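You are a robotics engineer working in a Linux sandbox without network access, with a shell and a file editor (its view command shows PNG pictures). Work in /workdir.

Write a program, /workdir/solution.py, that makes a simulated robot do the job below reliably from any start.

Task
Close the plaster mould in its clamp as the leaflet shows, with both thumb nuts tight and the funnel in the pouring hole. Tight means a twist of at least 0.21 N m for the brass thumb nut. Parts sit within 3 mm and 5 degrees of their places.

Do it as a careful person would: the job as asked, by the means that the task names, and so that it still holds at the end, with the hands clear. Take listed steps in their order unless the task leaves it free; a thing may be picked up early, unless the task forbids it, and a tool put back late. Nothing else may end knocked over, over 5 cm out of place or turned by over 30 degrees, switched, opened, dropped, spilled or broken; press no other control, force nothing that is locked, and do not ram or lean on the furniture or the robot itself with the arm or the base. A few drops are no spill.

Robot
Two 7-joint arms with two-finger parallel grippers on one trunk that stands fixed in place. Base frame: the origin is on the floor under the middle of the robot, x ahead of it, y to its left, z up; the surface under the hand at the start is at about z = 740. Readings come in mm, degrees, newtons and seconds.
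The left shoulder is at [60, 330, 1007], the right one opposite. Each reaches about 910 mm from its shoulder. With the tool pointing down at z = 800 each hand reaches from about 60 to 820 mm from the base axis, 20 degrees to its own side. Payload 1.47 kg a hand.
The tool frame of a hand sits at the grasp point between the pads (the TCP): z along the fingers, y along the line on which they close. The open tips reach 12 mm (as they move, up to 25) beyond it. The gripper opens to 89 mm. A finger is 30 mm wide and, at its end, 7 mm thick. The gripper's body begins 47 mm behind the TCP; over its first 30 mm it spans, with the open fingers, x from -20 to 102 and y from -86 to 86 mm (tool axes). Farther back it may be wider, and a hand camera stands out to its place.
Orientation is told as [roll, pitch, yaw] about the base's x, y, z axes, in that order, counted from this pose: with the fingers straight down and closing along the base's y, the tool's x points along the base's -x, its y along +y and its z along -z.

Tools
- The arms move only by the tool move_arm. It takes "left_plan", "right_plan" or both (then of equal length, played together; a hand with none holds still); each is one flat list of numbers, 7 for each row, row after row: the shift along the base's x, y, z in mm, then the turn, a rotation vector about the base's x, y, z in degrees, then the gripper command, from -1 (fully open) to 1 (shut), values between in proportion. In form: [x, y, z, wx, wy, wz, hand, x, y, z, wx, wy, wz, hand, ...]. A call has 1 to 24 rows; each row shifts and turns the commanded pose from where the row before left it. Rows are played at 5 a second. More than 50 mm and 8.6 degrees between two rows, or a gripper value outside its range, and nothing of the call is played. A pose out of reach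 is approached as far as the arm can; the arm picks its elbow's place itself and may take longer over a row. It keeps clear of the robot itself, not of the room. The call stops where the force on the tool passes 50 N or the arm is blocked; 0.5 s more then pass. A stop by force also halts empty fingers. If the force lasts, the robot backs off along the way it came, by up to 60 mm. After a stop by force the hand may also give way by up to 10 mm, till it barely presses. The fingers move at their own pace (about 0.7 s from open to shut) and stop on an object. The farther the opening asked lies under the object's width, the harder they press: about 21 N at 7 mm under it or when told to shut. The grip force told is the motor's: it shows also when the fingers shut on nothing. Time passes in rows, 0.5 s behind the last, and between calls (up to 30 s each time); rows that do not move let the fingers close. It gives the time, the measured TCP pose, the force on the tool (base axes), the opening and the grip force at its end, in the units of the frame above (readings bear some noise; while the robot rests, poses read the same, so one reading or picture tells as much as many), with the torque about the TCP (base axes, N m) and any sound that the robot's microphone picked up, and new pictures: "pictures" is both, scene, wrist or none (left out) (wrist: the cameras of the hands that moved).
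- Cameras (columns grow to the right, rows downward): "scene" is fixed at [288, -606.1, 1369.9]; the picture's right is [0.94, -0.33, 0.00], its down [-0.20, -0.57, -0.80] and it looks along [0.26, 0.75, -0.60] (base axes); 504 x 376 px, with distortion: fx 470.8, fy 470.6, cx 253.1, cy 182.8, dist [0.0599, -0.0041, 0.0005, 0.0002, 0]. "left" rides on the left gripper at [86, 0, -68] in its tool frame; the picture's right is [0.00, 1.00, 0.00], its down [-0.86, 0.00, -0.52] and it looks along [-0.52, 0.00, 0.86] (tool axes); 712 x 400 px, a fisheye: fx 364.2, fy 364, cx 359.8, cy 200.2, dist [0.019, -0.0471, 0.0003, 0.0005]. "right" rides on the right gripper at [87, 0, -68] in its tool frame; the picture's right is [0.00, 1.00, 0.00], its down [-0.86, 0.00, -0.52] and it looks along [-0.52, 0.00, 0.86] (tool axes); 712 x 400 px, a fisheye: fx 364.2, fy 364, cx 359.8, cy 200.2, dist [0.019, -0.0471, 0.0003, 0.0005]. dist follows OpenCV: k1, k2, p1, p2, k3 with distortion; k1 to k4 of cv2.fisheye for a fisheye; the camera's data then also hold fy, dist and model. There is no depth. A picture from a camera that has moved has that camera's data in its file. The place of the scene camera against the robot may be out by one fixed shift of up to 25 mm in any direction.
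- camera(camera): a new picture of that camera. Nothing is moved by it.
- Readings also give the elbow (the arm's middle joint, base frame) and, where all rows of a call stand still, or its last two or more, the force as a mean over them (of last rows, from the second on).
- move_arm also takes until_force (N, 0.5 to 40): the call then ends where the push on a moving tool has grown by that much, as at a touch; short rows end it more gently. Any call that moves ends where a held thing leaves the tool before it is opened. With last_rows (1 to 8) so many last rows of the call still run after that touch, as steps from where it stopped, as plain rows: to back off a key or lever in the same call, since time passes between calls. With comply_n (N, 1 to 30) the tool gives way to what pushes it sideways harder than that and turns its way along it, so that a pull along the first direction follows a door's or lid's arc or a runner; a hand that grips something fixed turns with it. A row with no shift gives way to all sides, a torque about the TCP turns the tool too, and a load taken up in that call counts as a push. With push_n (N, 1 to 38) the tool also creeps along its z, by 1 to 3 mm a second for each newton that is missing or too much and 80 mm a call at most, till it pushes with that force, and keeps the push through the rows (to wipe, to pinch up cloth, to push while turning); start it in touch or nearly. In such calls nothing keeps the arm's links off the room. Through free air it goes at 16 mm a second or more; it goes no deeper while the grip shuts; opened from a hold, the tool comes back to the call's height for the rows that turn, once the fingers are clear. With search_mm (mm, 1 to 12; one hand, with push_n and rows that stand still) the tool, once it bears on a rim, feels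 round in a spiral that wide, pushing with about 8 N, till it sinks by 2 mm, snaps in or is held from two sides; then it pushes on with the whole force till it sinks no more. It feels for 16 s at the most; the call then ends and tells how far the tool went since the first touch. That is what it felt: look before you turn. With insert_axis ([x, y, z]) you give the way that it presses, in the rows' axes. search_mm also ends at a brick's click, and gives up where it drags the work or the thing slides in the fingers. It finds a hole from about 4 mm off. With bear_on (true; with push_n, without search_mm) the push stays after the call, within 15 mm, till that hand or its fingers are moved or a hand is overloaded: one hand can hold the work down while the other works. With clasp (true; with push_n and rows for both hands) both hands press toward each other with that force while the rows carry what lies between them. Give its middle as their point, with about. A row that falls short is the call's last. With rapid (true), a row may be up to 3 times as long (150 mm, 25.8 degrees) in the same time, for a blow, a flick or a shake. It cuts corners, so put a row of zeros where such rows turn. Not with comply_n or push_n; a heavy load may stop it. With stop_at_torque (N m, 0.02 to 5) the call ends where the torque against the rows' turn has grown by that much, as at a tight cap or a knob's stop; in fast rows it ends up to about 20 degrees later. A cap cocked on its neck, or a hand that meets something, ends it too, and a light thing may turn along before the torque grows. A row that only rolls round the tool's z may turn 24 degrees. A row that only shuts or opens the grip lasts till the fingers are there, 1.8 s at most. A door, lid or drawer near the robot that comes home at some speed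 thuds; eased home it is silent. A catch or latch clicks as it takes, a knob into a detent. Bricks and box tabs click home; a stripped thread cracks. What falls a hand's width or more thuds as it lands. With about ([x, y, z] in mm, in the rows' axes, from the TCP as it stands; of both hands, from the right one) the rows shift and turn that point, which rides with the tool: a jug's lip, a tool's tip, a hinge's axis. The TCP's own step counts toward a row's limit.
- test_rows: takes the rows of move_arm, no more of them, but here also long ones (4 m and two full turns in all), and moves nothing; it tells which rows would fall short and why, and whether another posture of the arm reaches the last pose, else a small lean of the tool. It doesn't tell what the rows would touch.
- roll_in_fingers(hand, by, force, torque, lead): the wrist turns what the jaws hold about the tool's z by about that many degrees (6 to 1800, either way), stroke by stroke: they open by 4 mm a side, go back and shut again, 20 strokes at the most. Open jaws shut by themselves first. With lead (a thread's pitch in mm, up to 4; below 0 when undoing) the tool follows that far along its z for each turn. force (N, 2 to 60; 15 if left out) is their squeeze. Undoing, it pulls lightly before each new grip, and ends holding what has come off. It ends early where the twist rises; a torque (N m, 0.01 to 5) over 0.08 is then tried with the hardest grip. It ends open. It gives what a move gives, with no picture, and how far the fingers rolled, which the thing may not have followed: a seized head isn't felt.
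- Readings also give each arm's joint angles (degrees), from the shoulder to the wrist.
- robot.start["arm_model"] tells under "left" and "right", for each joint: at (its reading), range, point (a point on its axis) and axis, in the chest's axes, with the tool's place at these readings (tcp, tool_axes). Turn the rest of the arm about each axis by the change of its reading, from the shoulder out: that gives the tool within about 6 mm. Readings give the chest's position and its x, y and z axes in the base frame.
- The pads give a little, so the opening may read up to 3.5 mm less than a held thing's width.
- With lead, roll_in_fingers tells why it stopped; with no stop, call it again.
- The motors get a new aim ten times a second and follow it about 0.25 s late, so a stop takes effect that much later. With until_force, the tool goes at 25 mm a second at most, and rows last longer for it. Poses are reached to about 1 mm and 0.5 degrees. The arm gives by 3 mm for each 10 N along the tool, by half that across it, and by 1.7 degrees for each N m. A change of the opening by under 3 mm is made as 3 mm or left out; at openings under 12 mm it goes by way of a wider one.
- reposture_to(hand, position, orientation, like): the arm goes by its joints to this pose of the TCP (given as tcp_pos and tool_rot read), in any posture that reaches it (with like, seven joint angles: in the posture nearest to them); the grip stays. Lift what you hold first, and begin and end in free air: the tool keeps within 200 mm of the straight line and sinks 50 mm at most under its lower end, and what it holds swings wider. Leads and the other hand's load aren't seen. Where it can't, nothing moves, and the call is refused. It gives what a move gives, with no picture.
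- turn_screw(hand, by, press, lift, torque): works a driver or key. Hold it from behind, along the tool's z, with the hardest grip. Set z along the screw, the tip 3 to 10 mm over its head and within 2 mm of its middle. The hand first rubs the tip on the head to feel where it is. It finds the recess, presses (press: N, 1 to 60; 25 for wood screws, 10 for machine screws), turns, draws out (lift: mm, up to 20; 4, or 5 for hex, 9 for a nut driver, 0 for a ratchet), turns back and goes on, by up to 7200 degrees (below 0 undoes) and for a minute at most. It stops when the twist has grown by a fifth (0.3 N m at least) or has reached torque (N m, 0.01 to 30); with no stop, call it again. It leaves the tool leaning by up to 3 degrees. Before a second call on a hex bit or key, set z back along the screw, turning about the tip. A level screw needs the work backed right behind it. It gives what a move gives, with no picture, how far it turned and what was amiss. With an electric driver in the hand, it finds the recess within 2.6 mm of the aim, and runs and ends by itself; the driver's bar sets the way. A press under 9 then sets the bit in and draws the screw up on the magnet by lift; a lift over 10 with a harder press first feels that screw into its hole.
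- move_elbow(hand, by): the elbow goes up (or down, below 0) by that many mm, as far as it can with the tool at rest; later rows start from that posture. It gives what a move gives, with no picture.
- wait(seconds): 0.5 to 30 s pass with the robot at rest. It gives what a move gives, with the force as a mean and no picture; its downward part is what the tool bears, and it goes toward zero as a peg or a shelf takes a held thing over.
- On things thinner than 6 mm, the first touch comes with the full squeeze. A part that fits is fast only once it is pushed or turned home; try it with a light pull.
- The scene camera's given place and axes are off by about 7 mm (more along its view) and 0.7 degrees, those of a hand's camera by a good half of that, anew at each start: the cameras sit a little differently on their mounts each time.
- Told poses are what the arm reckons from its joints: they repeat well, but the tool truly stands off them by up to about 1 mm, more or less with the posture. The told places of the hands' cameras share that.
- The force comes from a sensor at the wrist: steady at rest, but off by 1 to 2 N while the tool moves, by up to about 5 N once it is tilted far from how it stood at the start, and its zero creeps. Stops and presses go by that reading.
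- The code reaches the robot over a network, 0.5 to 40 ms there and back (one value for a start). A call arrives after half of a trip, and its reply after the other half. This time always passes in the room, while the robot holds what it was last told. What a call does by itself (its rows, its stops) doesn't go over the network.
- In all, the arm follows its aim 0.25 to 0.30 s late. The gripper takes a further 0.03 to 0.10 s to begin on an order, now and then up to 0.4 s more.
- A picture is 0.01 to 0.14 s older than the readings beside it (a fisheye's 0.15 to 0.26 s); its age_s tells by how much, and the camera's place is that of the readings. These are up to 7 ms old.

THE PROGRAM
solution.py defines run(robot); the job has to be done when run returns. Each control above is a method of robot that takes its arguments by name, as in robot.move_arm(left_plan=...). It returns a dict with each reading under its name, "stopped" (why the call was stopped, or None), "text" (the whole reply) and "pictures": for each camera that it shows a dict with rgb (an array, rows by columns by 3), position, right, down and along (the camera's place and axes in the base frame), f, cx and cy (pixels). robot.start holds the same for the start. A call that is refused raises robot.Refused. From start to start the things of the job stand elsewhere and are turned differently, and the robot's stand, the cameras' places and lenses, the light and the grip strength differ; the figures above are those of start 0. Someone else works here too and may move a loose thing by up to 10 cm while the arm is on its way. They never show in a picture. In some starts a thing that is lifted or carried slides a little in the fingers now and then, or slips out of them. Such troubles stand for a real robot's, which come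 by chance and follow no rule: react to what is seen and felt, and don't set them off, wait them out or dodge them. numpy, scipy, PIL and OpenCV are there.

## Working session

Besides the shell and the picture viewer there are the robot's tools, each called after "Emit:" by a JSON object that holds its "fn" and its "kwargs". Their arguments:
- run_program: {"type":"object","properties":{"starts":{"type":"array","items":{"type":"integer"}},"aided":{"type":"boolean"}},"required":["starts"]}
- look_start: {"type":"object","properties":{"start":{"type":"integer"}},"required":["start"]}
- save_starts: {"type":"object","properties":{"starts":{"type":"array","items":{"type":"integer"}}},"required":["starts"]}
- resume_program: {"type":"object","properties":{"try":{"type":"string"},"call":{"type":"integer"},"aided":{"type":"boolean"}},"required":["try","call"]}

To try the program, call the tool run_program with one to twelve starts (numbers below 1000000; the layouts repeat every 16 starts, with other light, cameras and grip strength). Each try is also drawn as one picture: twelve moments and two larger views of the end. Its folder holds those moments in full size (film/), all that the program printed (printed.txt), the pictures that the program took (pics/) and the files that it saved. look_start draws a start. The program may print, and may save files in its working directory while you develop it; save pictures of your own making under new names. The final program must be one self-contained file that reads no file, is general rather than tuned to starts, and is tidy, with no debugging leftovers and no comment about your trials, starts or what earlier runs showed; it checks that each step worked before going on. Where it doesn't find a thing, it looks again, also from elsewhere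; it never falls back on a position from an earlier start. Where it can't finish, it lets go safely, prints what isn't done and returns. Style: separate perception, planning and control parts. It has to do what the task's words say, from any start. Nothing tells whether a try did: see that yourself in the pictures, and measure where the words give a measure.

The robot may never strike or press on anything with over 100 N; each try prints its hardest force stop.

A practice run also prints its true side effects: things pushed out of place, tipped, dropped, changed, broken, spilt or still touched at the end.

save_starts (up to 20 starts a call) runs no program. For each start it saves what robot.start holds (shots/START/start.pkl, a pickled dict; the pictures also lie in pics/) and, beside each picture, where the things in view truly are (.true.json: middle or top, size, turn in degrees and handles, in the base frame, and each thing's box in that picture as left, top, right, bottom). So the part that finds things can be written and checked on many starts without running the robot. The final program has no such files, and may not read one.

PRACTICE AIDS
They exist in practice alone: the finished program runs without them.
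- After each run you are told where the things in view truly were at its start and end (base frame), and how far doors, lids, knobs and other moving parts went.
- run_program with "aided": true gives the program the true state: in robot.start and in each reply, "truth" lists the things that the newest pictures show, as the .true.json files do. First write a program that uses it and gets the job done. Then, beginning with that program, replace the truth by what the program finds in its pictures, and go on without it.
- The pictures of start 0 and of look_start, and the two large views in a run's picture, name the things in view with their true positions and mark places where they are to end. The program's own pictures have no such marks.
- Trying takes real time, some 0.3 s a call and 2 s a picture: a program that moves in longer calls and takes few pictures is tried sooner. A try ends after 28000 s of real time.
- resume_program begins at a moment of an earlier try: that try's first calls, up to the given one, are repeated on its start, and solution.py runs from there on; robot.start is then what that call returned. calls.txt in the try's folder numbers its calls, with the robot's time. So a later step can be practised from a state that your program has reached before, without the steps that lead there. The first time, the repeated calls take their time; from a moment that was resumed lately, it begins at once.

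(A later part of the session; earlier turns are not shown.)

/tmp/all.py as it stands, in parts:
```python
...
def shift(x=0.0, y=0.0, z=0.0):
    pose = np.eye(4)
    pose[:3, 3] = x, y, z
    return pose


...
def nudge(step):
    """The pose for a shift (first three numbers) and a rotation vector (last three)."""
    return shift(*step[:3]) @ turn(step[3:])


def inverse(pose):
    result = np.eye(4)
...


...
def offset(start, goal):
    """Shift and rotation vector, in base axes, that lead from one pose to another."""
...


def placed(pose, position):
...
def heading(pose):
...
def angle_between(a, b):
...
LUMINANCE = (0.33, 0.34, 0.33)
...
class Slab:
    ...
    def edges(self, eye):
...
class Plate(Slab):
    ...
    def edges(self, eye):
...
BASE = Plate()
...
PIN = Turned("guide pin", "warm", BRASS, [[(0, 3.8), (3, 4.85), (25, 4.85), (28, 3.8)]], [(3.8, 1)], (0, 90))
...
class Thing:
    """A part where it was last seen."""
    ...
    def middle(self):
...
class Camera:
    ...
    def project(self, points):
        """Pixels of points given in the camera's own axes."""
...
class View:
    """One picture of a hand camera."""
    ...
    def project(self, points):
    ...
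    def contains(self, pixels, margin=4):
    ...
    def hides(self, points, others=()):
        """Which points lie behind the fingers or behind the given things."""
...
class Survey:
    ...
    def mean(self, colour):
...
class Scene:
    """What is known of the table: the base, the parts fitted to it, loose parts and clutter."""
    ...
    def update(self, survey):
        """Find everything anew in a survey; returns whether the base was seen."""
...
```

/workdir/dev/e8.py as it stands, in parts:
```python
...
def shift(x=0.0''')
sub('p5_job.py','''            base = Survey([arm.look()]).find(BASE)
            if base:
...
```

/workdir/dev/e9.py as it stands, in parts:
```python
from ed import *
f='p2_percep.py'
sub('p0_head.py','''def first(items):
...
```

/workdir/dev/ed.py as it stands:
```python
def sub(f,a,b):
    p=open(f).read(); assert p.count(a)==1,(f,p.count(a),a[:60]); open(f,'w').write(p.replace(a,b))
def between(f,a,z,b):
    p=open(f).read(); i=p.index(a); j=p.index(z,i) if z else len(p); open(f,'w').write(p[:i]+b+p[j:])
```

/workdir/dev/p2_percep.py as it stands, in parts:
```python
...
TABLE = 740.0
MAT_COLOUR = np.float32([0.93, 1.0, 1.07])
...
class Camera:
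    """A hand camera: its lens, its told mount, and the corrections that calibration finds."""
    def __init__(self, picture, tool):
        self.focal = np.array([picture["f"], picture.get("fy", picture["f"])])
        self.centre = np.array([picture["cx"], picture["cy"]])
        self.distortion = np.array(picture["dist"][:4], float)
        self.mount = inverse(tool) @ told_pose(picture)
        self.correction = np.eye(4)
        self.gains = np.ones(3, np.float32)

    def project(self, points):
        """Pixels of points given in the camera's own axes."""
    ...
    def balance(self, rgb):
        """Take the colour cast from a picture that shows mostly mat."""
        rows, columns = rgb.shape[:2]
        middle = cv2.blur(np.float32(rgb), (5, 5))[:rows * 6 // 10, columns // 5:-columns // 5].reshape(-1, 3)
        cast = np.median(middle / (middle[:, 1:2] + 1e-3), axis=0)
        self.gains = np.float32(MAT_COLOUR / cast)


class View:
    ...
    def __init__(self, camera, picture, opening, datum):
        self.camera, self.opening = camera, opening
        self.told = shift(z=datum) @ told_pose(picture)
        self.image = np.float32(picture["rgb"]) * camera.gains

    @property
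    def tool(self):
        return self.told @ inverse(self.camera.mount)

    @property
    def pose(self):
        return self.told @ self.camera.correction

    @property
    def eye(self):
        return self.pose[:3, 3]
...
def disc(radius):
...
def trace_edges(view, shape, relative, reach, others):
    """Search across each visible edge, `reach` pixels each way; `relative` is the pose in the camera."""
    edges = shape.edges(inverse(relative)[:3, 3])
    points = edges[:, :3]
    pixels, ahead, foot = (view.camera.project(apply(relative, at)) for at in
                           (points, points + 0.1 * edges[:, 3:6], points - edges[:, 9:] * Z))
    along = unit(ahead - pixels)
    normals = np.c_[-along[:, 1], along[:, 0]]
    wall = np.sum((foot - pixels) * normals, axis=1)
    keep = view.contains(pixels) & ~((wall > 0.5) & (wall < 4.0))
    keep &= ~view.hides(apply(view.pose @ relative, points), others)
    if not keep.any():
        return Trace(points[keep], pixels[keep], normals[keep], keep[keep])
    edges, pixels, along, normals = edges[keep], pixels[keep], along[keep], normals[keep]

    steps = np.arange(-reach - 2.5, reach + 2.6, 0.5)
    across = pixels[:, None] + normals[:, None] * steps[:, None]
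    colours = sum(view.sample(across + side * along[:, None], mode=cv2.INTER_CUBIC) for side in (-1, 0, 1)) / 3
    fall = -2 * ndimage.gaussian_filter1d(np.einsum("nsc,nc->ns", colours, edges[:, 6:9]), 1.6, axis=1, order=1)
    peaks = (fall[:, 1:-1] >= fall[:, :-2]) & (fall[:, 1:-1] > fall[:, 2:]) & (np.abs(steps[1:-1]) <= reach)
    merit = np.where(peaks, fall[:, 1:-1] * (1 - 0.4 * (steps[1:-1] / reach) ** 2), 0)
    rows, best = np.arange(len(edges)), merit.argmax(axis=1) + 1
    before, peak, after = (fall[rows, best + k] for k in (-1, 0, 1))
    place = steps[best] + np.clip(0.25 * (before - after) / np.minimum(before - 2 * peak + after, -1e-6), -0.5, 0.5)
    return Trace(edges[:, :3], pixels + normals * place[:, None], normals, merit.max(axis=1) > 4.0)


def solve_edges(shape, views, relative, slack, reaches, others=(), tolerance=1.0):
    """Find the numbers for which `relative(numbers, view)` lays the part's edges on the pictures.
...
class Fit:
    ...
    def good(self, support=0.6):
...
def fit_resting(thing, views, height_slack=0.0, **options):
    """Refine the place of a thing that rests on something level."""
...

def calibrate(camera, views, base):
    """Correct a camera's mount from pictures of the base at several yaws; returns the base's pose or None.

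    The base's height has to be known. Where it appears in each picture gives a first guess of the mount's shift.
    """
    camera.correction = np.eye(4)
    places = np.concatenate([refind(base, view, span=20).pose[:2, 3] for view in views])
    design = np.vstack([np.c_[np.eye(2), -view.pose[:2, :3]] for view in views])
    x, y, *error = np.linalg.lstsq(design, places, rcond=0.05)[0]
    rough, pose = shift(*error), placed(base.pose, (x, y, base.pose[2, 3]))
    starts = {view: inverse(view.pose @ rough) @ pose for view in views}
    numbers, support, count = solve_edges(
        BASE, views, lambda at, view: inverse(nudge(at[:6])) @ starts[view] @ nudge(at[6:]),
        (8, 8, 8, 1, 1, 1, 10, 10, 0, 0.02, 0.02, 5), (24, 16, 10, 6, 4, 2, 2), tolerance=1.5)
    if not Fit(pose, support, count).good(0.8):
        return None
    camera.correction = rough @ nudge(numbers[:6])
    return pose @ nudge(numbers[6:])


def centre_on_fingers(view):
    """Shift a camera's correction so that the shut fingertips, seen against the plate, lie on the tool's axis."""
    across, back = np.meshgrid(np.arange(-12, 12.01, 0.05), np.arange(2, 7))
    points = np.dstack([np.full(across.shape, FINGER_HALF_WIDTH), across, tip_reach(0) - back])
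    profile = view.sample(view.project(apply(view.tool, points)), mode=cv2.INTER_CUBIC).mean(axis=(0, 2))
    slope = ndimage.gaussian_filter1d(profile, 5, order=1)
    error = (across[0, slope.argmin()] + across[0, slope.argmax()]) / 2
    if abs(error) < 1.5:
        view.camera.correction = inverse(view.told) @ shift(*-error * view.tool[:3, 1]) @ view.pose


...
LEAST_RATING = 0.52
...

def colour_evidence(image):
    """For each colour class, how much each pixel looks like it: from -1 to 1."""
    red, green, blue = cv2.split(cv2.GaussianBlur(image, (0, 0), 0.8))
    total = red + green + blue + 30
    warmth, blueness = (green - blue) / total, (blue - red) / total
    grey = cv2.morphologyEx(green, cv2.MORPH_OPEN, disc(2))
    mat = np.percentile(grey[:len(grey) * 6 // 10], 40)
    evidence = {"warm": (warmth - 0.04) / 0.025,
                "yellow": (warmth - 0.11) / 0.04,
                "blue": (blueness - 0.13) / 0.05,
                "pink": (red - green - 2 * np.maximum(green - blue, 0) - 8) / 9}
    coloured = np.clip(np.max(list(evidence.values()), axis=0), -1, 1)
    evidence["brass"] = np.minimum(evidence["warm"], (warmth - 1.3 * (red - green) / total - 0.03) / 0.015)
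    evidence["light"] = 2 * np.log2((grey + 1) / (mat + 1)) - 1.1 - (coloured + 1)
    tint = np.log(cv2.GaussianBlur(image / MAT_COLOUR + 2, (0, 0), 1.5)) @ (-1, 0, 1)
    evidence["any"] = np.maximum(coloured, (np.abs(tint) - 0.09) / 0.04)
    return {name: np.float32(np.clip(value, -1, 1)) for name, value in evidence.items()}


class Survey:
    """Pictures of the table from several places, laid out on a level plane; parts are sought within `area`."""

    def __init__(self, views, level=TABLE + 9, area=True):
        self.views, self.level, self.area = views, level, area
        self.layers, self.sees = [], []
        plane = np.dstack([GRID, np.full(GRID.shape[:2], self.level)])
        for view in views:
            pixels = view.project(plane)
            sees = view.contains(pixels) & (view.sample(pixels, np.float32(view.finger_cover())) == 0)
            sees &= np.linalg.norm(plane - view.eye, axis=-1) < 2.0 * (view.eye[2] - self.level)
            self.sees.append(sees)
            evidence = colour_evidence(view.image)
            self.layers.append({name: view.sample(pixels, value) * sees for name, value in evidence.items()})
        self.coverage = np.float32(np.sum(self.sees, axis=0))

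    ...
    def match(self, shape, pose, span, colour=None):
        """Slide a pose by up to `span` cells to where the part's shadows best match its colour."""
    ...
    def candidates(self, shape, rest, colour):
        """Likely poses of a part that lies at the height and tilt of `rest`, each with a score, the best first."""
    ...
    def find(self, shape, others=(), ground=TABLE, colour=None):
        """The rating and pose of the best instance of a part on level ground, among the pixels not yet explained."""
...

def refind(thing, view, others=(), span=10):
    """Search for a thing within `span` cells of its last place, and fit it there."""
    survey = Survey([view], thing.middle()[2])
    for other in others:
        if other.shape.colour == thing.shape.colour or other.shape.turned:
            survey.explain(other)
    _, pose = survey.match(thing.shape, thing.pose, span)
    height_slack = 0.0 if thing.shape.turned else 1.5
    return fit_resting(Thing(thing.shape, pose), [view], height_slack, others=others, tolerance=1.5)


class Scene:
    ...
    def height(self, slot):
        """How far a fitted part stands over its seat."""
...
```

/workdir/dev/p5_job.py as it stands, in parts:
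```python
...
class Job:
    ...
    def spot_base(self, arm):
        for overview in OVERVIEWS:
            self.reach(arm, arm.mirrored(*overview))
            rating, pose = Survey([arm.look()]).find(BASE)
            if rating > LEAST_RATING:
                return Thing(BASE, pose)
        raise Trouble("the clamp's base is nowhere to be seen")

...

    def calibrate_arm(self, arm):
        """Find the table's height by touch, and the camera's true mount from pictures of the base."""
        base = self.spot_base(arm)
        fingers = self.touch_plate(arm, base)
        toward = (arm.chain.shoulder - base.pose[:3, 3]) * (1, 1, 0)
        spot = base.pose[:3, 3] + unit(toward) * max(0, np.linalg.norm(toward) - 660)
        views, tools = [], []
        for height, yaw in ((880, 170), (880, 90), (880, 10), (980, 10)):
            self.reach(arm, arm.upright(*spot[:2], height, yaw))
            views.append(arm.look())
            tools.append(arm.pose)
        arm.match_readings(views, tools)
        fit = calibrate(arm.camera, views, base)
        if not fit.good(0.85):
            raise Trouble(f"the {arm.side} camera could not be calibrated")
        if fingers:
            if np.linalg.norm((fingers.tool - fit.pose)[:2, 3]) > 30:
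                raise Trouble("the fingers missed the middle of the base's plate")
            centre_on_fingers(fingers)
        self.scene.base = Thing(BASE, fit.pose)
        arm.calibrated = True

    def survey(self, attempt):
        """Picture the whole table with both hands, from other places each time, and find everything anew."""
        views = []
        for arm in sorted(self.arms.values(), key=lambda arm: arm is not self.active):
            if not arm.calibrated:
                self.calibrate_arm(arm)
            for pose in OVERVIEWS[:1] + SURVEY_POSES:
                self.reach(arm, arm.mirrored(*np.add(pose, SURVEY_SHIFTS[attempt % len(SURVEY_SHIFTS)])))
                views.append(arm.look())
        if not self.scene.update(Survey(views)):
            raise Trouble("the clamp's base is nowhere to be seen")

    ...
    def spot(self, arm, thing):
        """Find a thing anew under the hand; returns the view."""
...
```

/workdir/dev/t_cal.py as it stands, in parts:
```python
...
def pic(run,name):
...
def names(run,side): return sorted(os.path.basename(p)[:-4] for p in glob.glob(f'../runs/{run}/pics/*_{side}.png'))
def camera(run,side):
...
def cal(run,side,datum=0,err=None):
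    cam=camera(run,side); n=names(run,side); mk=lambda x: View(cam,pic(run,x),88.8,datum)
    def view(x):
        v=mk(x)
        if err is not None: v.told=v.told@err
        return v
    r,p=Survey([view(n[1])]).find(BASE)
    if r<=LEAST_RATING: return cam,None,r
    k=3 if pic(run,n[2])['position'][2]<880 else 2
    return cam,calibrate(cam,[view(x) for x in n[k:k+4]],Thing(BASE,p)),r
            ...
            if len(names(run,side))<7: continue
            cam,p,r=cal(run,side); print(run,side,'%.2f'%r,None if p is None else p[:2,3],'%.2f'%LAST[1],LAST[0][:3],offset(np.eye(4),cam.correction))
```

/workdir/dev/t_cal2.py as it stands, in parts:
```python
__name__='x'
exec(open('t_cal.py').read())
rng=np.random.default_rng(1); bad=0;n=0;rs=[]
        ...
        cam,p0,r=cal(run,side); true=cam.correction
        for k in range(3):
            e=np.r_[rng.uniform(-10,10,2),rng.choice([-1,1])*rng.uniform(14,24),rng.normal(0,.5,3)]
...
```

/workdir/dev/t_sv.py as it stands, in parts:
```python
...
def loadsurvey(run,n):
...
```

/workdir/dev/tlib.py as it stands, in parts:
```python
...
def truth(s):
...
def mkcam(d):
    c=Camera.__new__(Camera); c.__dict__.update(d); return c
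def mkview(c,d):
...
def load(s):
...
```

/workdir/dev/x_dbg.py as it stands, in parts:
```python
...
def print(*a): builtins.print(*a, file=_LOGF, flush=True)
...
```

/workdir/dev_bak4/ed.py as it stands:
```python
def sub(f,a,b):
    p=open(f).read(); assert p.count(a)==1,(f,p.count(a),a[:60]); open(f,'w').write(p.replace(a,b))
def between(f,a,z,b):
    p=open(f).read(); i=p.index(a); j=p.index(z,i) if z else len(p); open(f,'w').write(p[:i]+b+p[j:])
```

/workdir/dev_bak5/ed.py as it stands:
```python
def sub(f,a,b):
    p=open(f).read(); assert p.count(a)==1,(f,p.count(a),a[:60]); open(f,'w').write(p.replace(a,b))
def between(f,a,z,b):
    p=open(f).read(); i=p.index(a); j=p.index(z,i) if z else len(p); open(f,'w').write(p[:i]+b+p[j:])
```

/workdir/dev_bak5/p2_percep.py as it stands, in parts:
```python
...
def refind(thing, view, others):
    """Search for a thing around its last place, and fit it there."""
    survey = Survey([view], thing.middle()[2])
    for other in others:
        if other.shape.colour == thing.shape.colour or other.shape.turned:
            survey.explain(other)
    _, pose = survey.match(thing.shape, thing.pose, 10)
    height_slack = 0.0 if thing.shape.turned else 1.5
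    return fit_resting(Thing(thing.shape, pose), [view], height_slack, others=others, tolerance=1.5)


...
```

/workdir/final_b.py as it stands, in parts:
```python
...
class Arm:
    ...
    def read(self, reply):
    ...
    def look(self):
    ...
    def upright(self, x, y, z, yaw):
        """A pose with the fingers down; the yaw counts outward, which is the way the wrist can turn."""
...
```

```bash
cd /workdir/dev; python3 - <<'E'
exec(open('ed.py').read())
between('p2_percep.py','def calibrate(camera, views, base):','def centre_on_fingers','''def calibrate(camera, views, base):
    """Correct a camera's mount from pictures of the base at several yaws; returns the base's pose or None.

    The base's height has to be known. Where it appears in each picture gives a first guess of the mount's shift.
    """
    camera.correction = np.eye(4)
    seen = [fit_far_off(Survey([view]).match(BASE, base.pose, 25)[1], view).pose for view in views]
    design = np.vstack([np.c_[X, Y, -view.pose[:3, :3]] for view in views])
    x, y, *error = np.linalg.lstsq(design, np.concatenate([pose[:3, 3] - TABLE * Z for pose in seen]), rcond=None)[0]
    rough, pose = shift(*error), placed(base.pose, (x, y, TABLE))
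    starts = {view: inverse(view.pose @ rough) @ pose for view in views}
    numbers, support, count = solve_edges(
        BASE, views, lambda at, view: inverse(nudge(at[:6])) @ starts[view] @ nudge(at[6:]),
        (8, 8, 8, 1, 1, 1, 10, 10, 0, 0.02, 0.02, 5), (16, 10, 6, 4, 2, 2), tolerance=1.5)
    if not Fit(pose, support, count).good(0.8):
        return None
    camera.correction = rough @ nudge(numbers[:6])
    return pose @ nudge(numbers[6:])


''')
sub('p2_percep.py','''def calibrate(camera, views, base):''','''def fit_far_off(pose, view):
    """Fit the base in a picture whose camera may be well off its told place, also in height."""
    return fit_resting(Thing(BASE, pose), [view], 15.0, reaches=(24, 16, 10, 6, 4, 3), tolerance=1.8)


def calibrate(camera, views, base):''')
sub('p2_percep.py','''def refind(thing, view, others=(), span=10):
    """Search for a thing within `span` cells of its last place, and fit it there."""''','''def find_base(view):
    """The bare base in one picture of a camera that need not be calibrated, or None."""
    for _, pose in Survey([view]).candidates(BASE, shift(z=TABLE), BASE.colour)[:4]:
        fit = fit_far_off(pose, view)
        if fit.good(0.7):
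            return Thing(BASE, placed(fit.pose, (*fit.pose[:2, 3], TABLE)))
    return None


def refind(thing, view, others):
    """Search for a thing around its last place, and fit it there."""''')
sub('p2_percep.py',"survey.match(thing.shape, thing.pose, span)\n    height","survey.match(thing.shape, thing.pose, 10)\n    height")
sub('p5_job.py','''            rating, pose = Survey([arm.look()]).find(BASE)
            if rating > LEAST_RATING:
                return Thing(BASE, pose)
''','''            base = find_base(arm.look())
            if base:
                return base
''')
sub('p5_job.py','def calibrate_arm(self, arm):','def calibrate_arm(self, arm, attempt):')
sub('p5_job.py','self.calibrate_arm(arm)','self.calibrate_arm(arm, attempt)')
sub('p5_job.py','arm.upright(*spot[:2], height, yaw))','arm.upright(*spot[:2], height + 15 * (attempt % 3), yaw))')
sub('p5_job.py','''        fit = calibrate(arm.camera, views, base)
        if not fit.good(0.85):
''','''        pose = calibrate(arm.camera, views, base)
        if pose is None:
''')
sub('p5_job.py','(fingers.tool - fit.pose)[:2, 3]','(fingers.tool - pose)[:2, 3]')
sub('p5_job.py','self.scene.base = Thing(BASE, fit.pose)','self.scene.base = Thing(BASE, pose)')
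sub('t_cal.py','''    r,p=Survey([view(n[1])]).find(BASE)
    if r<=LEAST_RATING: return cam,None,r
''','''    b=find_base(view(n[1])); r=LAST[1]
    if b is None: return cam,None,r
    p=b.pose; global ROUGH; ROUGH=p
''')
sub('t_cal.py',"offset(np.eye(4),cam.correction))","offset(np.eye(4),cam.correction),'rough',(ROUGH-p)[:2,3])")
E
python3 t_cal.py $(cd ../runs; ls -d 035_*) | cut -c1-170; time python3 t_cal2.py
```

```text
035_start200 left 0.99 [503.6   -5.33] 0.99 [-2.04 -1.92  0.18] [ 0.46 -4.83 10.73 -0.47  0.46  0.22] rough [-3.13 -4.42]
035_start200 right 0.99 [504.45  -4.64] 0.99 [-0.16 -0.72  0.12] [ -2.37   1.82 -13.38  -0.15   0.04  -0.01] rough [4.65 1.49]
035_start201 left 0.99 [595.58 -65.89] 0.98 [0.64 1.34 0.1 ] [-0.28 -6.69  2.46  0.34 -0.11 -0.14] rough [6.29 1.8 ]
035_start202 left 1.00 [578.74   6.26] 0.98 [-1.27 -1.43  0.14] [ 2.   -3.09 -3.21 -0.33  0.22  0.35] rough [ 3.03 -3.49]
035_start202 right 0.99 [579.23   8.34] 0.99 [-1.11  0.25  0.07] [-0.8   4.13 -8.53  0.08  0.23  0.13] rough [ 1.19 -0.29]
035_start203 left 0.99 [565.15 -83.35] 0.99 [-0.79 -0.19  0.04] [ 1.77  1.54  1.05 -0.05  0.16  0.2 ] rough [-1.7  -3.72]
035_start203 right 0.99 [566.81 -84.05] 0.99 [-0.43 -2.26  0.03] [-5.9  -0.45 -9.95 -0.49  0.11  0.05] rough [3.78 4.6 ]
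035_start204 left 1.00 [501.57  16.78] 0.99 [1.23 0.16 0.14] [ 1.45 -1.2   3.39  0.06 -0.26 -0.13] rough [-0.34 -0.04]
035_start204 right 0.99 [501.59  15.36] 0.99 [-1.81 -0.09  0.01] [3.23 0.88 5.71 0.   0.39 0.26] rough [-4.75 -5.03]
035_start205 left 0.99 [628.07 -90.12] 0.98 [ 1.35 -0.12  0.27] [-4.34 -0.78  3.78  0.   -0.3  -0.18] rough [-1.69  5.33]
035_start205 right 0.99 [629.05 -90.36] 0.98 [-1.3  -1.33 -0.01] [ 0.02  2.1   0.09 -0.3   0.29  0.13] rough [-3.52 -1.68]
035_start206 left 0.99 [613.86 -25.39] 0.98 [-0.86 -0.87 -0.06] [-0.57 -0.49 -1.8  -0.21  0.17  0.16] rough [0.25 0.09]
035_start206 right 1.00 [613.32 -25.82] 0.98 [-1.92 -0.18 -0.02] [ 4.07 -4.5  -7.16 -0.01  0.41  0.18] rough [ 6.59 -8.85]
035_start207 left 1.00 [477.1  -43.52] 0.99 [-0.45 -2.34  0.09] [-0.52  3.92 -5.5  -0.52  0.06  0.13] rough [-3.26 -0.86]
035_start207 right 0.98 [477.63 -46.22] 0.94 [ 0.5   0.08 -0.15] [-3.79  0.74 -7.91 -0.01 -0.09 -0.12] rough [3.49 4.45]
035_start208 left 0.99 [612.23  57.66] 0.99 [-1.07 -2.45  0.04] [ 1.3   3.58 -3.78 -0.56  0.21  0.1 ] rough [-2.94 -4.28]
035_start208 right 0.99 [613.1   57.23] 0.98 [-0.49 -0.14 -0.01] [ 1.52  1.33  1.61 -0.03  0.12  0.04] rough [-2.67 -1.3 ]
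035_start211 left 0.99 [575.65 -60.22] 0.98 [-0.22  0.4   0.06] [-1.45 -0.99  2.38  0.1   0.08 -0.09] rough [-0.54  0.18]
035_start211 right 0.99 [574.47 -59.56] 0.98 [-0.33 -1.6  -0.06] [-2.24 -0.55  2.94 -0.38  0.07  0.09] rough [-2.3   2.33]
035_start213 left 0.99 [619.86 -11.67] 0.99 [ 0.49 -0.5   0.04] [ 0.08  2.14  9.97 -0.12 -0.16  0.12] rough [-7.64 -1.14]
035_start213 right 0.99 [619.02 -11.22] 0.99 [-0.3  -2.71 -0.  ] [ -0.19   0.58 -13.98  -0.6    0.06   0.23] rough [ 3.64 -1.6 ]
035_start215 left 1.00 [575.49  39.69] 0.98 [-2.03 -0.99  0.14] [ 1.36 -3.43 -8.   -0.24  0.39  0.33] rough [ 6.15 -3.46]
035_start215 right 0.99 [574.88  39.73] 0.98 [-0.98  0.18  0.08] [1.72 1.78 2.67 0.06 0.21 0.14] rough [-2.89 -2.19]
035_start203 left [-8.54 -4.84 21.63] 0.99 0.40 None
035_start205 left [ 2.61 -2.75 21.61] 0.99 0.34 None
035_start206 left [ 0.21 -7.12 16.76] 0.99 0.66 None
035_start207 left [-3.24 -7.36 17.87] 1.00 0.55 None
035_start208 right [-8.4  -4.56 22.05] 0.99 0.42 None
035_start211 left [ 4.92 -7.46 22.06] 0.99 0.46 None
6 69 [0.98 0.99 0.99]
real	1m31.308s
user	1m31.404s
sys	0m3.214s
```

```bash
cd /workdir/dev; python3 - <<'E'
exec(open('ed.py').read())
sub('p2_percep.py','''    The base's height has to be known. Where it appears in each picture gives a first guess of the mount's shift.
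    """
    camera.correction = np.eye(4)
''','''    The base truly stands at TABLE. Where it appears in each picture gives a first guess of the mount's shift.
    """
''')
sub('p2_percep.py',"camera.correction = rough @ nudge(numbers[:6])","camera.correction = camera.correction @ rough @ nudge(numbers[:6])")
sub('p2_percep.py',"            return Thing(BASE, placed(fit.pose, (*fit.pose[:2, 3], TABLE)))","            return Thing(BASE, fit.pose)")
sub('p2_percep.py','"""The bare base in one picture of a camera that need not be calibrated, or None."""','"""The bare base as it appears in one picture of a camera that need not be calibrated, or None."""')
E
sed -i 's/for k in range(3)/for k in range(5)/' t_cal2.py; time python3 t_cal2.py
```

```text
0 115 [0.95 0.99 0.99]
real	2m35.165s
user	2m32.292s
sys	0m5.169s
```

```bash
cd /workdir/dev; cat > t_207.py <<'E'
__name__='x'
exec(open('t_cal.py').read())
run='035_start207'; views=[]
if not os.path.exists('/tmp/s207.pkl'):
    for side in ('left','right'):
        cam,p,r=cal(run,side); views+=[View(cam,pic(run,n),88.8,0) for n in names(run,side)[7:14]]
    pickle.dump((p,[dict(told=v.told, rgb=np.uint8((v.image / v.camera.gains).round()), opening=v.opening, cam=dict(v.camera.__dict__)) for v in views]),open('/tmp/s207.pkl','wb'))
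p,ds=pickle.load(open('/tmp/s207.pkl','rb')); cams={}
views=[mkview(cams.setdefault(d['cam']['correction'].tobytes(),mkcam(d['cam'])),d) for d in ds]
sc=Scene(); sc.base=Thing(BASE,p); sv=Survey(views)
fd=Survey.find
def find(self,shape,*a,**k):
    r,p=fd(self,shape,*a,**k); print(shape.name,'%.2f'%r,None if p is None else (Thing(shape,p).middle().round(1),round(heading(p)),round(p[2,2],1))); return r,p
Survey.find=find
print(sc.update(sv))
for t in truth(207): print(t['name'],t['centre'],t.get('yaw'))
raw=ds[8]['rgb']; print('pink top',raw[215,122],raw[235,108],'wall',raw[235,140],'nut',raw[22,140],'bar',raw[130,205],'mat',raw[150,350])
raw=ds[13]['rgb']; print('pink top',raw[310,392],raw[335,405],'wall',raw[287,405],'hole',raw[325,400],'nut',raw[135,468],'bar',raw[220,520])
cv2.imwrite('/tmp/m.png',np.hstack([np.uint8(np.clip(sc.clutter*2,0,255))[::-1,::-1],np.uint8((sv.mean('pink')+1)*127)[::-1,::-1]]))
E
python3 t_207.py
```

```text
blue half 0.87 (array([769. , 183.5, 749. ]), 70, np.float64(1.0))
pink half 0.00 None
clamp bar 0.75 (array([ 683.9, -213.8,  745. ]), -5, np.float64(1.0))
pin holder 0.92 (array([683.5, 157.4, 750.5]), 90, np.float64(1.0))
funnel 0.96 (array([613. ,  25.4, 760.5]), 0, np.float64(1.0))
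thumb nut 0.94 (array([652.3, 364.4, 747.5]), 0, np.float64(1.0))
thumb nut 0.42 (array([ 712. , -453.3,  747.5]), 180, np.float64(-1.0))
guide pin 0.91 (array([622.6, 255.6, 754. ]), 0, np.float64(1.0))
guide pin 0.87 (array([741.6, 274.7, 754. ]), 0, np.float64(1.0))
True
mould clamp base [478.0, -46.0, 774.0] 67.0
blue mould half [770.0, 182.0, 749.0] 70.0
pink mould half [735.0, -346.0, 749.0] -39.0
clamp bar [685.0, -214.0, 745.0] 176.0
brass guide pin [743.0, 273.0, 754.0] 35.0
brass guide pin [624.0, 254.0, 754.0] -48.0
small yellow funnel [614.0, 24.0, 760.0] 159.0
brass thumb nut [653.0, 362.0, 747.0] -1.0
brass thumb nut [560.0, -234.0, 747.0] 42.0
pin holder [685.0, 155.0, 750.0] -90.0
short upright panel [582.0, -515.0, 778.0] -90.0
pink top [255 255 255] [255 255 255] wall [107  99 105] nut [255 255 255] bar [252 239 170] mat [123 131 139]
pink top [154 164 171] [ 98 102 109] wall [160 170 179] hole [112 116 126] nut [255 255 186] bar [138 144 153]
```

```bash
cd /workdir/dev; python3 - <<'E'
exec(open('ed.py').read())
sub('p2_percep.py','''        self.image = np.float32(picture["rgb"]) * camera.gains

''','''        self.image = np.float32(picture["rgb"]) * camera.gains

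    @functools.cached_property
    def mat_level(self):
        return np.percentile(self.image[:len(self.image) * 6 // 10, :, 1], 40)

    @property
    def overexposed(self):
        """Whether the picture is so bright that the tops of pale parts lose their colour."""
        return self.mat_level > 115

''')
sub('p2_percep.py','''    fall = -2 * ndimage.gaussian_filter1d(np.einsum("nsc,nc->ns", colours, edges[:, 6:9]), 1.6, axis=1, order=1)
''','''    tints = edges[:, 6:9] + np.multiply(LUMINANCE, view.overexposed and shape.colour == "pink")
    fall = -2 * ndimage.gaussian_filter1d(np.einsum("nsc,nc->ns", colours, tints), 1.6, axis=1, order=1)
''')
between('p2_percep.py','def colour_evidence(image):','class Survey:','''def colour_evidence(view):
    """For each colour class, how much each pixel looks like it: from -1 to 1."""
    smooth = cv2.GaussianBlur(view.image, (0, 0), 0.8)
    red, green, blue = cv2.split(smooth)
    total = red + green + blue + 30
    warmth, blueness = (green - blue) / total, (blue - red) / total
    grey = cv2.morphologyEx(green, cv2.MORPH_OPEN, disc(2))
    mat = np.percentile(grey[:len(grey) * 6 // 10], 40)
    evidence = {"warm": (warmth - 0.04) / 0.025,
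                "yellow": (warmth - 0.11) / 0.04,
                "blue": (blueness - 0.13) / 0.05,
                "pink": (red - green - 2 * np.maximum(green - blue, 0) - 8) / 9}
    coloured = np.clip(np.max(list(evidence.values()), axis=0), -1, 1)
    evidence["brass"] = np.minimum(evidence["warm"], (warmth - 1.3 * (red - green) / total - 0.03) / 0.015)
    evidence["light"] = 2 * np.log2((grey + 1) / (mat + 1)) - 1.1 - (coloured + 1)
    tint = np.log(cv2.GaussianBlur(view.image / MAT_COLOUR + 2, (0, 0), 1.5)) @ (-1, 0, 1)
    evidence["any"] = np.maximum(coloured, (np.abs(tint) - 0.09) / 0.04)
    burnt = np.minimum((cv2.morphologyEx((smooth / view.camera.gains)[..., :2].min(axis=2), cv2.MORPH_OPEN, disc(1)) - 232) / 10, 0.8)
    for name in ("any", "light", "pink", "warm", "brass") if view.overexposed else ("any",):
        evidence[name] = np.maximum(evidence[name], burnt)
    return {name: np.float32(np.clip(value, -1, 1)) for name, value in evidence.items()}


''')
sub('p2_percep.py','colour_evidence(view.image)\n            self','colour_evidence(view)\n            self')
E
python3 t_207.py | head -10
python3 - <<'E'
import pickle,glob,numpy as np
L=[]
for f in sorted(glob.glob('/workdir/runs/0[23]*/survey1[01]?.pkl'))+['/tmp/s207.pkl']:
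    ds=pickle.load(open(f,'rb'))
    if f.startswith('/tmp'): ds=ds[1]
    L.append((f.split('/')[-2],np.array([np.percentile(d['rgb'][:240,:,1],40) for d in ds])))
L.sort(key=lambda x:x[1].max())
print(len(L))
for n,l in L[:2]+L[-5:]: print(n,l)
E
```

```text
blue half 0.87 (array([769. , 183.5, 749. ]), 70, np.float64(1.0))
pink half 0.80 (array([ 734.1, -345.1,  749. ]), 141, np.float64(1.0))
clamp bar 0.76 (array([ 683.9, -213.8,  745. ]), -5, np.float64(1.0))
pin holder 0.92 (array([683.5, 157.4, 750.5]), 90, np.float64(1.0))
funnel 0.96 (array([613. ,  25.4, 760.5]), 0, np.float64(1.0))
thumb nut 0.94 (array([652.3, 364.4, 747.5]), 0, np.float64(1.0))
thumb nut 0.82 (array([ 560.5, -234.3,  747.5]), 0, np.float64(1.0))
guide pin 0.91 (array([622.6, 255.6, 754. ]), 0, np.float64(1.0))
guide pin 0.87 (array([741.6, 274.7, 754. ]), 0, np.float64(1.0))
True
42
023_start99 [79. 71. 64. 70. 72. 72. 66. 65. 67. 63. 65. 68. 71. 66.]
031_start134 [73. 68. 63. 66. 63. 64. 62. 73. 65. 78. 76. 79. 75. 71.]
034_start164 [ 83.  82.  73.  77.  78.  79.  74.  97.  93. 103.  88.  95.  98.  96.]
025_start118 [ 91.  87.  83.  80.  78.  82.  72. 102.  89.  96. 100. 106.  99.  86.]
025_start122 [ 70.  72.  64.  70.  62.  65.  63.  96.  93.  91.  92. 109. 103.  92.]
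025_start124 [ 73.  71.  74.  70.  72.  73.  65. 109.  89.  94.  92. 102. 105.  98.]
tmp [ 88.  81.  83.  91.  72.  82.  71. 149. 137. 151. 139. 159. 163. 153.]
```

```bash
cd /workdir/dev; python3 - <<'E'
exec(open('ed.py').read())
between('p2_percep.py','''    @functools.cached_property
    def mat_level''','''    @property
    def tool(self):''','')
sub('p2_percep.py','''        self.gains = np.ones(3, np.float32)
''','''        self.gains = np.ones(3, np.float32)
        self.overexposed = False  # if so, the tops of pale parts burn out to white
''')
sub('p2_percep.py','''"""Take the colour cast from a picture that shows mostly mat."""''','''"""Take the colour cast and the exposure from a picture that shows mostly mat."""''')
sub('p2_percep.py','''        self.gains = np.float32(MAT_COLOUR / cast)
''','''        self.gains = np.float32(MAT_COLOUR / cast)
        self.overexposed = np.median(middle[:, 1]) > 122
''')
sub('p2_percep.py','view.overexposed and shape.colour == "pink"','view.camera.overexposed and shape.colour == "pink"')
sub('p2_percep.py','''    burnt = np.minimum((cv2.morphologyEx((smooth / view.camera.gains)[..., :2].min(axis=2), cv2.MORPH_OPEN, disc(1)) - 232) / 10, 0.8)
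    for name in ("any", "light", "pink", "warm", "brass") if view.overexposed else ("any",):
''','''    burnt = np.minimum((grey - 232) / 10, 0.8)
    for name in ("any", "light", "pink", "warm", "brass") if view.camera.overexposed else ("any",):
''')
sub('p2_percep.py','''    smooth = cv2.GaussianBlur(view.image, (0, 0), 0.8)
    red, green, blue = cv2.split(smooth)
''','''    red, green, blue = cv2.split(cv2.GaussianBlur(view.image, (0, 0), 0.8))
''')
sub('tlib.py','c=Camera.__new__(Camera); c.__dict__','c=Camera.__new__(Camera); c.overexposed=False; c.__dict__')
E
rm /tmp/s207.pkl; python3 t_207.py | head -10
cat > t_over.py <<'E'
__name__='x'
exec(open('t_sv.py').read())
import glob
LEVEL=float(sys.argv[1]); seen=set()
fd=Survey.find; R=[]
def find(self,shape,*a,**k):
    r,p=fd(self,shape,*a,**k); R.append(r); return r,p
Survey.find=find
for f in sorted(glob.glob('/workdir/runs/0[23]*/survey109.pkl'),reverse=True):
    run=f.split('/')[-2]; lay=int(run.split('start')[1])%16
    if lay in seen or lay%2!=int(sys.argv[2]): continue
    seen.add(lay)
    sc0,sv0=loadsurvey(run,109); sc0.update(sv0)
    sc,sv=loadsurvey(run,109)
    for cam in {v.camera for v in sv.views}:
        vs=[v for v in sv.views if v.camera is cam]; g=LEVEL/np.median([np.percentile(v.image[:240,:,1],40) for v in vs]); cam.overexposed=LEVEL>110
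        for v in vs: v.image=np.float32(np.clip(np.round(v.image/cam.gains*g),0,255)*cam.gains)
    R.clear(); ok=sc.update(Survey(sv.views)); out=[]
    for t in sc0.loose:
        c=[(np.linalg.norm(o.middle()-t.middle()),angle_between(o.pose[:3,2],t.pose[:3,2])) for o in sc.loose if o.shape is t.shape]
        d=min(c,default=(999,0))
        if d[0]>1.5 or (d[1]>10 and not(t.shape is PIN and d[1]>170)): out.append(f'{t.shape.name} {d[0]:.1f} {d[1]:.0f}')
    print(run,lay,ok,len(sc0.loose),len(sc.loose),np.array(R),out,'clutter lost %.0f new %.0f'%(((sc0.clutter-sc.clutter)>25).sum()*2.25/100,((sc.clutter-sc0.clutter)>25).sum()*2.25/100),flush=True)
E
export OMP_NUM_THREADS=1 OPENBLAS_NUM_THREADS=1; (python3 t_over.py 150 0 > /tmp/o0.txt 2>&1 &  python3 t_over.py 150 1 > /tmp/o1.txt 2>&1; wait); cat /tmp/o0.txt /tmp/o1.txt
```

```text
blue half 0.87 (array([769. , 183.5, 749. ]), 70, np.float64(1.0))
pink half 0.79 (array([ 734.1, -345.1,  749. ]), 141, np.float64(1.0))
clamp bar 0.76 (array([ 683.9, -213.8,  745. ]), -5, np.float64(1.0))
pin holder 0.92 (array([683.5, 157.4, 750.5]), 90, np.float64(1.0))
funnel 0.96 (array([613. ,  25.4, 760.5]), 0, np.float64(1.0))
thumb nut 0.94 (array([652.3, 364.4, 747.5]), 0, np.float64(1.0))
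thumb nut 0.82 (array([ 560.5, -234.4,  747.5]), 0, np.float64(1.0))
guide pin 0.91 (array([622.6, 255.6, 754. ]), 0, np.float64(1.0))
guide pin 0.87 (array([741.6, 274.7, 754. ]), 0, np.float64(1.0))
True
034_start174 14 True 9 8 [0.   0.67 0.77 0.66 0.78 0.92 0.91 0.9  0.9 ] ['blue half 999.0 0', 'pink half 341.8 0', 'pin holder 1.7 0', 'funnel 1.6 0'] clutter lost 1 new 78
034_start172 12 True 9 8 [0.   0.7  0.86 0.65 0.88 0.87 0.78 0.86 0.82] ['blue half 999.0 0'] clutter lost 6 new 69
034_start164 4 True 9 8 [0.   0.68 0.75 0.66 0.89 0.91 0.88 0.95 0.84] ['blue half 999.0 0', 'pink half 362.6 0', 'funnel 1.5 0'] clutter lost 40 new 154
032_start138 10 True 9 8 [0.   0.71 0.89 0.66 0.89 0.92 0.85 0.87 0.76] ['blue half 999.0 0', 'funnel 1.9 0'] clutter lost 1 new 75
032_start136 8 True 9 8 [0.   0.68 0.8  0.64 0.93 0.88 0.83 0.84 0.81] ['blue half 999.0 0'] clutter lost 0 new 74
031_start134 6 True 9 8 [0.   0.77 0.77 0.62 0.87 0.95 0.78 0.93 0.82] ['blue half 999.0 0', 'pink half 390.7 0', 'pin holder 1.9 0'] clutter lost 2 new 80
031_start130 2 True 9 8 [0.48 0.76 0.87 0.67 0.9  0.9  0.83 0.91 0.88] ['blue half 999.0 0', 'pin holder 1.7 0'] clutter lost 8 new 71
025_start128 0 True 9 8 [0.   0.79 0.75 0.69 0.76 0.89 0.76 0.89 0.85] ['blue half 999.0 0', 'pink half 330.7 0', 'pin holder 1.9 0', 'thumb nut 1.6 0'] clutter lost 1 new 77
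034_start181 5 True 9 8 [0.   0.76 0.84 0.68 0.91 0.89 0.85 0.91 0.85] ['blue half 999.0 0', 'pin holder 1.8 0'] clutter lost 0 new 70
034_start175 15 True 9 8 [0.   0.69 0.74 0.64 0.91 0.96 0.81 0.93 0.93] ['blue half 999.0 0', 'pin holder 1.5 0'] clutter lost 0 new 84
034_start173 13 True 9 8 [0.   0.72 0.78 0.58 0.87 0.88 0.71 0.81 0.71] ['blue half 999.0 0', 'thumb nut 1.8 0'] clutter lost 1 new 72
034_start167 7 True 9 9 [0.55 0.6  0.74 0.53 0.75 0.89 0.82 0.89 0.77] ['clamp bar 1.6 0', 'pin holder 1.5 0'] clutter lost 7 new 0
032_start137 9 True 9 8 [0.   0.73 0.87 0.64 0.9  0.92 0.86 0.94 0.89] ['blue half 999.0 0', 'pink half 255.7 0', 'pin holder 1.9 0', 'funnel 1.5 0'] clutter lost 3 new 75
031_start129 1 True 9 8 [0.   0.83 0.86 0.63 0.92 0.93 0.89 0.86 0.84] ['blue half 999.0 0', 'pin holder 1.6 0', 'funnel 1.6 0'] clutter lost 3 new 71
025_start115 3 True 9 8 [0.   0.86 0.81 0.62 0.86 0.92 0.89 0.92 0.73] ['blue half 999.0 0', 'funnel 2.0 0'] clutter lost 0 new 69
023_start107 11 True 9 8 [0.46 0.66 0.73 0.63 0.94 0.79 0.76 0.86 0.81] ['blue half 999.0 0', 'pin holder 2.0 0'] clutter lost 4 new 78
```

```bash
cd /workdir/dev; cat > t_tone.py <<'E'
exec(open('tlib.py').read())
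p,ds=pickle.load(open('/tmp/s207.pkl','rb')); cams={}
views=[mkview(cams.setdefault(d['cam']['correction'].tobytes(),mkcam(d['cam'])),d) for d in ds]
P={'blue':(769,170,758),'holder':(683,120,761),'holder side':(659,150,750),'bar':(684,-180,750),'pink':(722,-335,758),'mat':(600,-120,740),'mat2':(560,120,740),'plate':(478,-46,752),'nut':(560,-224,755),'nut2':(652,354,755)}
for n,x in P.items():
    out=[]
    for k,v in enumerate(views):
        px=v.project(np.array([x],float))
        if v.contains(px)[0] and not v.hides(np.array([x],float))[0]:
            u=px[0].round().astype(int); out.append(('L' if k<7 else 'R')+str(np.median(ds[k]['rgb'][u[1]-1:u[1]+2,u[0]-1:u[0]+2].reshape(-1,3),0).astype(int)))
    print(n,' '.join(out))
print('finger',ds[1]['rgb'][300:320,215:225].mean((0,1)),ds[8]['rgb'][300:320,215:225].mean((0,1)))
E
python3 t_tone.py
```

```text
blue L[ 91 153 194] L[ 85 143 182] L[ 82 140 179] L[ 76 119 150] L[ 77 125 159] R[154 255 255] R[150 251 255] R[148 244 255]
holder L[211 179 127] L[186 155 106] L[236 202 145] L[248 218 156] L[229 194 138] L[204 174 127] R[254 255 243] R[255 255 208] R[255 254 239] R[255 255 247]
holder side L[73 57 35] L[72 58 38] L[73 57 36] L[82 66 42] L[71 57 36] L[74 59 39] R[127 103  69] R[106  92  72] R[117  96  64] R[124 104  71]
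bar L[71 72 75] L[68 67 68] L[67 69 70] L[61 49 41] R[138 146 156] R[114 118 127] R[135 144 157] R[130 139 148] R[150 159 169] R[164 173 187] R[123 131 138]
pink L[255 211 215] L[253 208 212] L[253 212 218] R[255 255 255] R[254 253 253] R[253 255 254] R[255 255 255] R[255 254 255]
mat L[ 93  97 101] L[ 95  98 102] L[ 92  96 100] L[85 89 93] R[153 163 174] R[128 133 142] R[147 156 168] R[153 163 175] R[152 162 172]
mat2 L[88 92 95] L[87 89 93] L[ 96 100 103] L[77 80 82] L[89 92 95] R[146 153 162] R[142 149 157] R[145 152 163] R[147 158 167]
plate L[255 250 245] L[255 252 246] L[248 240 233] L[205 199 192] R[255 255 255] R[255 255 255] R[254 254 254] R[255 255 255]
nut L[255 252 167] L[255 255 180] L[255 236 124] R[254 253 254] R[254 254 253] R[255 254 254] R[255 255 197] R[255 255 243]
nut2 L[200 161  78] L[192 152  69] L[202 161  76] L[171 136  62] L[207 165  74] L[189 149  67] R[255 241 123] R[255 242 126] R[255 236 125]
finger [44.38 41.38 37.89] [79.66 75.67 69.83]
```

```bash
cd /workdir/dev; python3 - <<'E'
exec(open('ed.py').read())
sub('p2_percep.py','''    burnt = np.minimum((grey - 232) / 10, 0.8)
    for name in ("any", "light", "pink", "warm", "brass") if view.camera.overexposed else ("any",):
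        evidence[name] = np.maximum(evidence[name], burnt)
''','''    for name, value in burnt_evidence(view).items():
        evidence[name] = np.maximum(evidence[name], value)
''')
sub('p2_percep.py','''def colour_evidence(view):''','''def burnt_evidence(view):
    """What the pixels may be that are too bright to show their true colour."""
    raw = cv2.morphologyEx(cv2.GaussianBlur(view.image / view.camera.gains, (0, 0), 0.8), cv2.MORPH_OPEN, disc(1))
    white = np.minimum((raw.min(axis=2) - 232) / 10, 0.8)
    if not view.camera.overexposed:
        return {"any": white}
    red, green, blue = cv2.split(raw)
    return {"any": white, "light": white, "pink": white, "brass": white,
            "warm": np.minimum((np.minimum(red, green) - 232) / 10, 0.8),
            "blue": np.minimum((blue - 232) / 10, (blue - red - 25) / 15)}


def colour_evidence(view):''')
sub('p2_percep.py','np.multiply(LUMINANCE, view.camera.overexposed and shape.colour == "pink")','np.multiply(LUMINANCE, view.camera.overexposed and not shape.turned)')
E
python3 t_207.py | head -10
sed -i 's/g=LEVEL\/np.median.*cam.overexposed=LEVEL>110/g=LEVEL\/np.median([np.percentile(v.image[:240,:,1],40) for v in vs]); g=min(g,2.0); cam.overexposed=LEVEL>110/; s/d\[0\]>1.5/d[0]>2.5/' t_over.py
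export OMP_NUM_THREADS=1 OPENBLAS_NUM_THREADS=1; (python3 t_over.py 150 0 > /tmp/o0.txt 2>&1 &  python3 t_over.py 150 1 > /tmp/o1.txt 2>&1; wait); cat /tmp/o0.txt /tmp/o1.txt
```

```text
blue half 0.87 (array([769. , 183.5, 749. ]), 70, np.float64(1.0))
pink half 0.80 (array([ 734.1, -345.1,  749. ]), 141, np.float64(1.0))
clamp bar 0.79 (array([ 683.9, -213.8,  745. ]), -5, np.float64(1.0))
pin holder 0.92 (array([683.5, 157.4, 750.5]), 90, np.float64(1.0))
funnel 0.96 (array([613. ,  25.4, 760.5]), 0, np.float64(1.0))
thumb nut 0.94 (array([652.3, 364.4, 747.5]), 0, np.float64(1.0))
thumb nut 0.82 (array([ 560.5, -234.4,  747.5]), 0, np.float64(1.0))
guide pin 0.91 (array([622.6, 255.6, 754. ]), 0, np.float64(1.0))
guide pin 0.87 (array([741.6, 274.7, 754. ]), 0, np.float64(1.0))
True
034_start174 14 True 9 9 [0.79 0.62 0.88 0.83 0.8  0.93 0.91 0.91 0.9 ] [] clutter lost 1 new 0
034_start172 12 True 9 9 [0.84 0.7  0.88 0.73 0.91 0.87 0.78 0.86 0.82] [] clutter lost 3 new 0
034_start164 4 True 9 9 [0.74 0.67 0.79 0.82 0.89 0.91 0.88 0.95 0.84] [] clutter lost 38 new 50
032_start138 10 True 9 9 [0.78 0.83 0.93 0.87 0.92 0.92 0.85 0.89 0.79] [] clutter lost 1 new 1
032_start136 8 True 9 9 [0.61 0.68 0.86 0.74 0.93 0.88 0.83 0.84 0.82] [] clutter lost 0 new 0
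031_start134 6 True 9 9 [0.79 0.76 0.81 0.86 0.9  0.95 0.82 0.93 0.83] [] clutter lost 2 new 0
031_start130 2 True 9 9 [0.9  0.76 0.91 0.83 0.9  0.93 0.83 0.92 0.88] [] clutter lost 7 new 1
025_start128 0 True 9 9 [0.88 0.69 0.8  0.87 0.78 0.89 0.76 0.9  0.85] [] clutter lost 1 new 0
034_start181 5 True 9 9 [0.65 0.76 0.9  0.81 0.92 0.9  0.86 0.91 0.86] [] clutter lost 0 new 1
034_start175 15 True 9 9 [0.73 0.69 0.81 0.87 0.94 0.96 0.81 0.93 0.93] [] clutter lost 0 new 0
034_start173 13 True 9 9 [0.59 0.72 0.87 0.71 0.87 0.88 0.71 0.81 0.71] [] clutter lost 1 new 0
034_start167 7 True 9 9 [0.72 0.6  0.88 0.7  0.76 0.89 0.82 0.9  0.78] [] clutter lost 8 new 0
032_start137 9 True 9 9 [0.74 0.68 0.93 0.76 0.9  0.92 0.86 0.94 0.9 ] [] clutter lost 2 new 0
031_start129 1 True 9 9 [0.6  0.83 0.88 0.77 0.93 0.93 0.92 0.87 0.86] [] clutter lost 2 new 0
025_start115 3 True 9 9 [0.86 0.86 0.87 0.79 0.91 0.92 0.89 0.92 0.68] [] clutter lost 0 new 1
023_start107 11 True 9 9 [0.81 0.66 0.86 0.72 0.94 0.79 0.76 0.87 0.84] [] clutter lost 2 new 0
```

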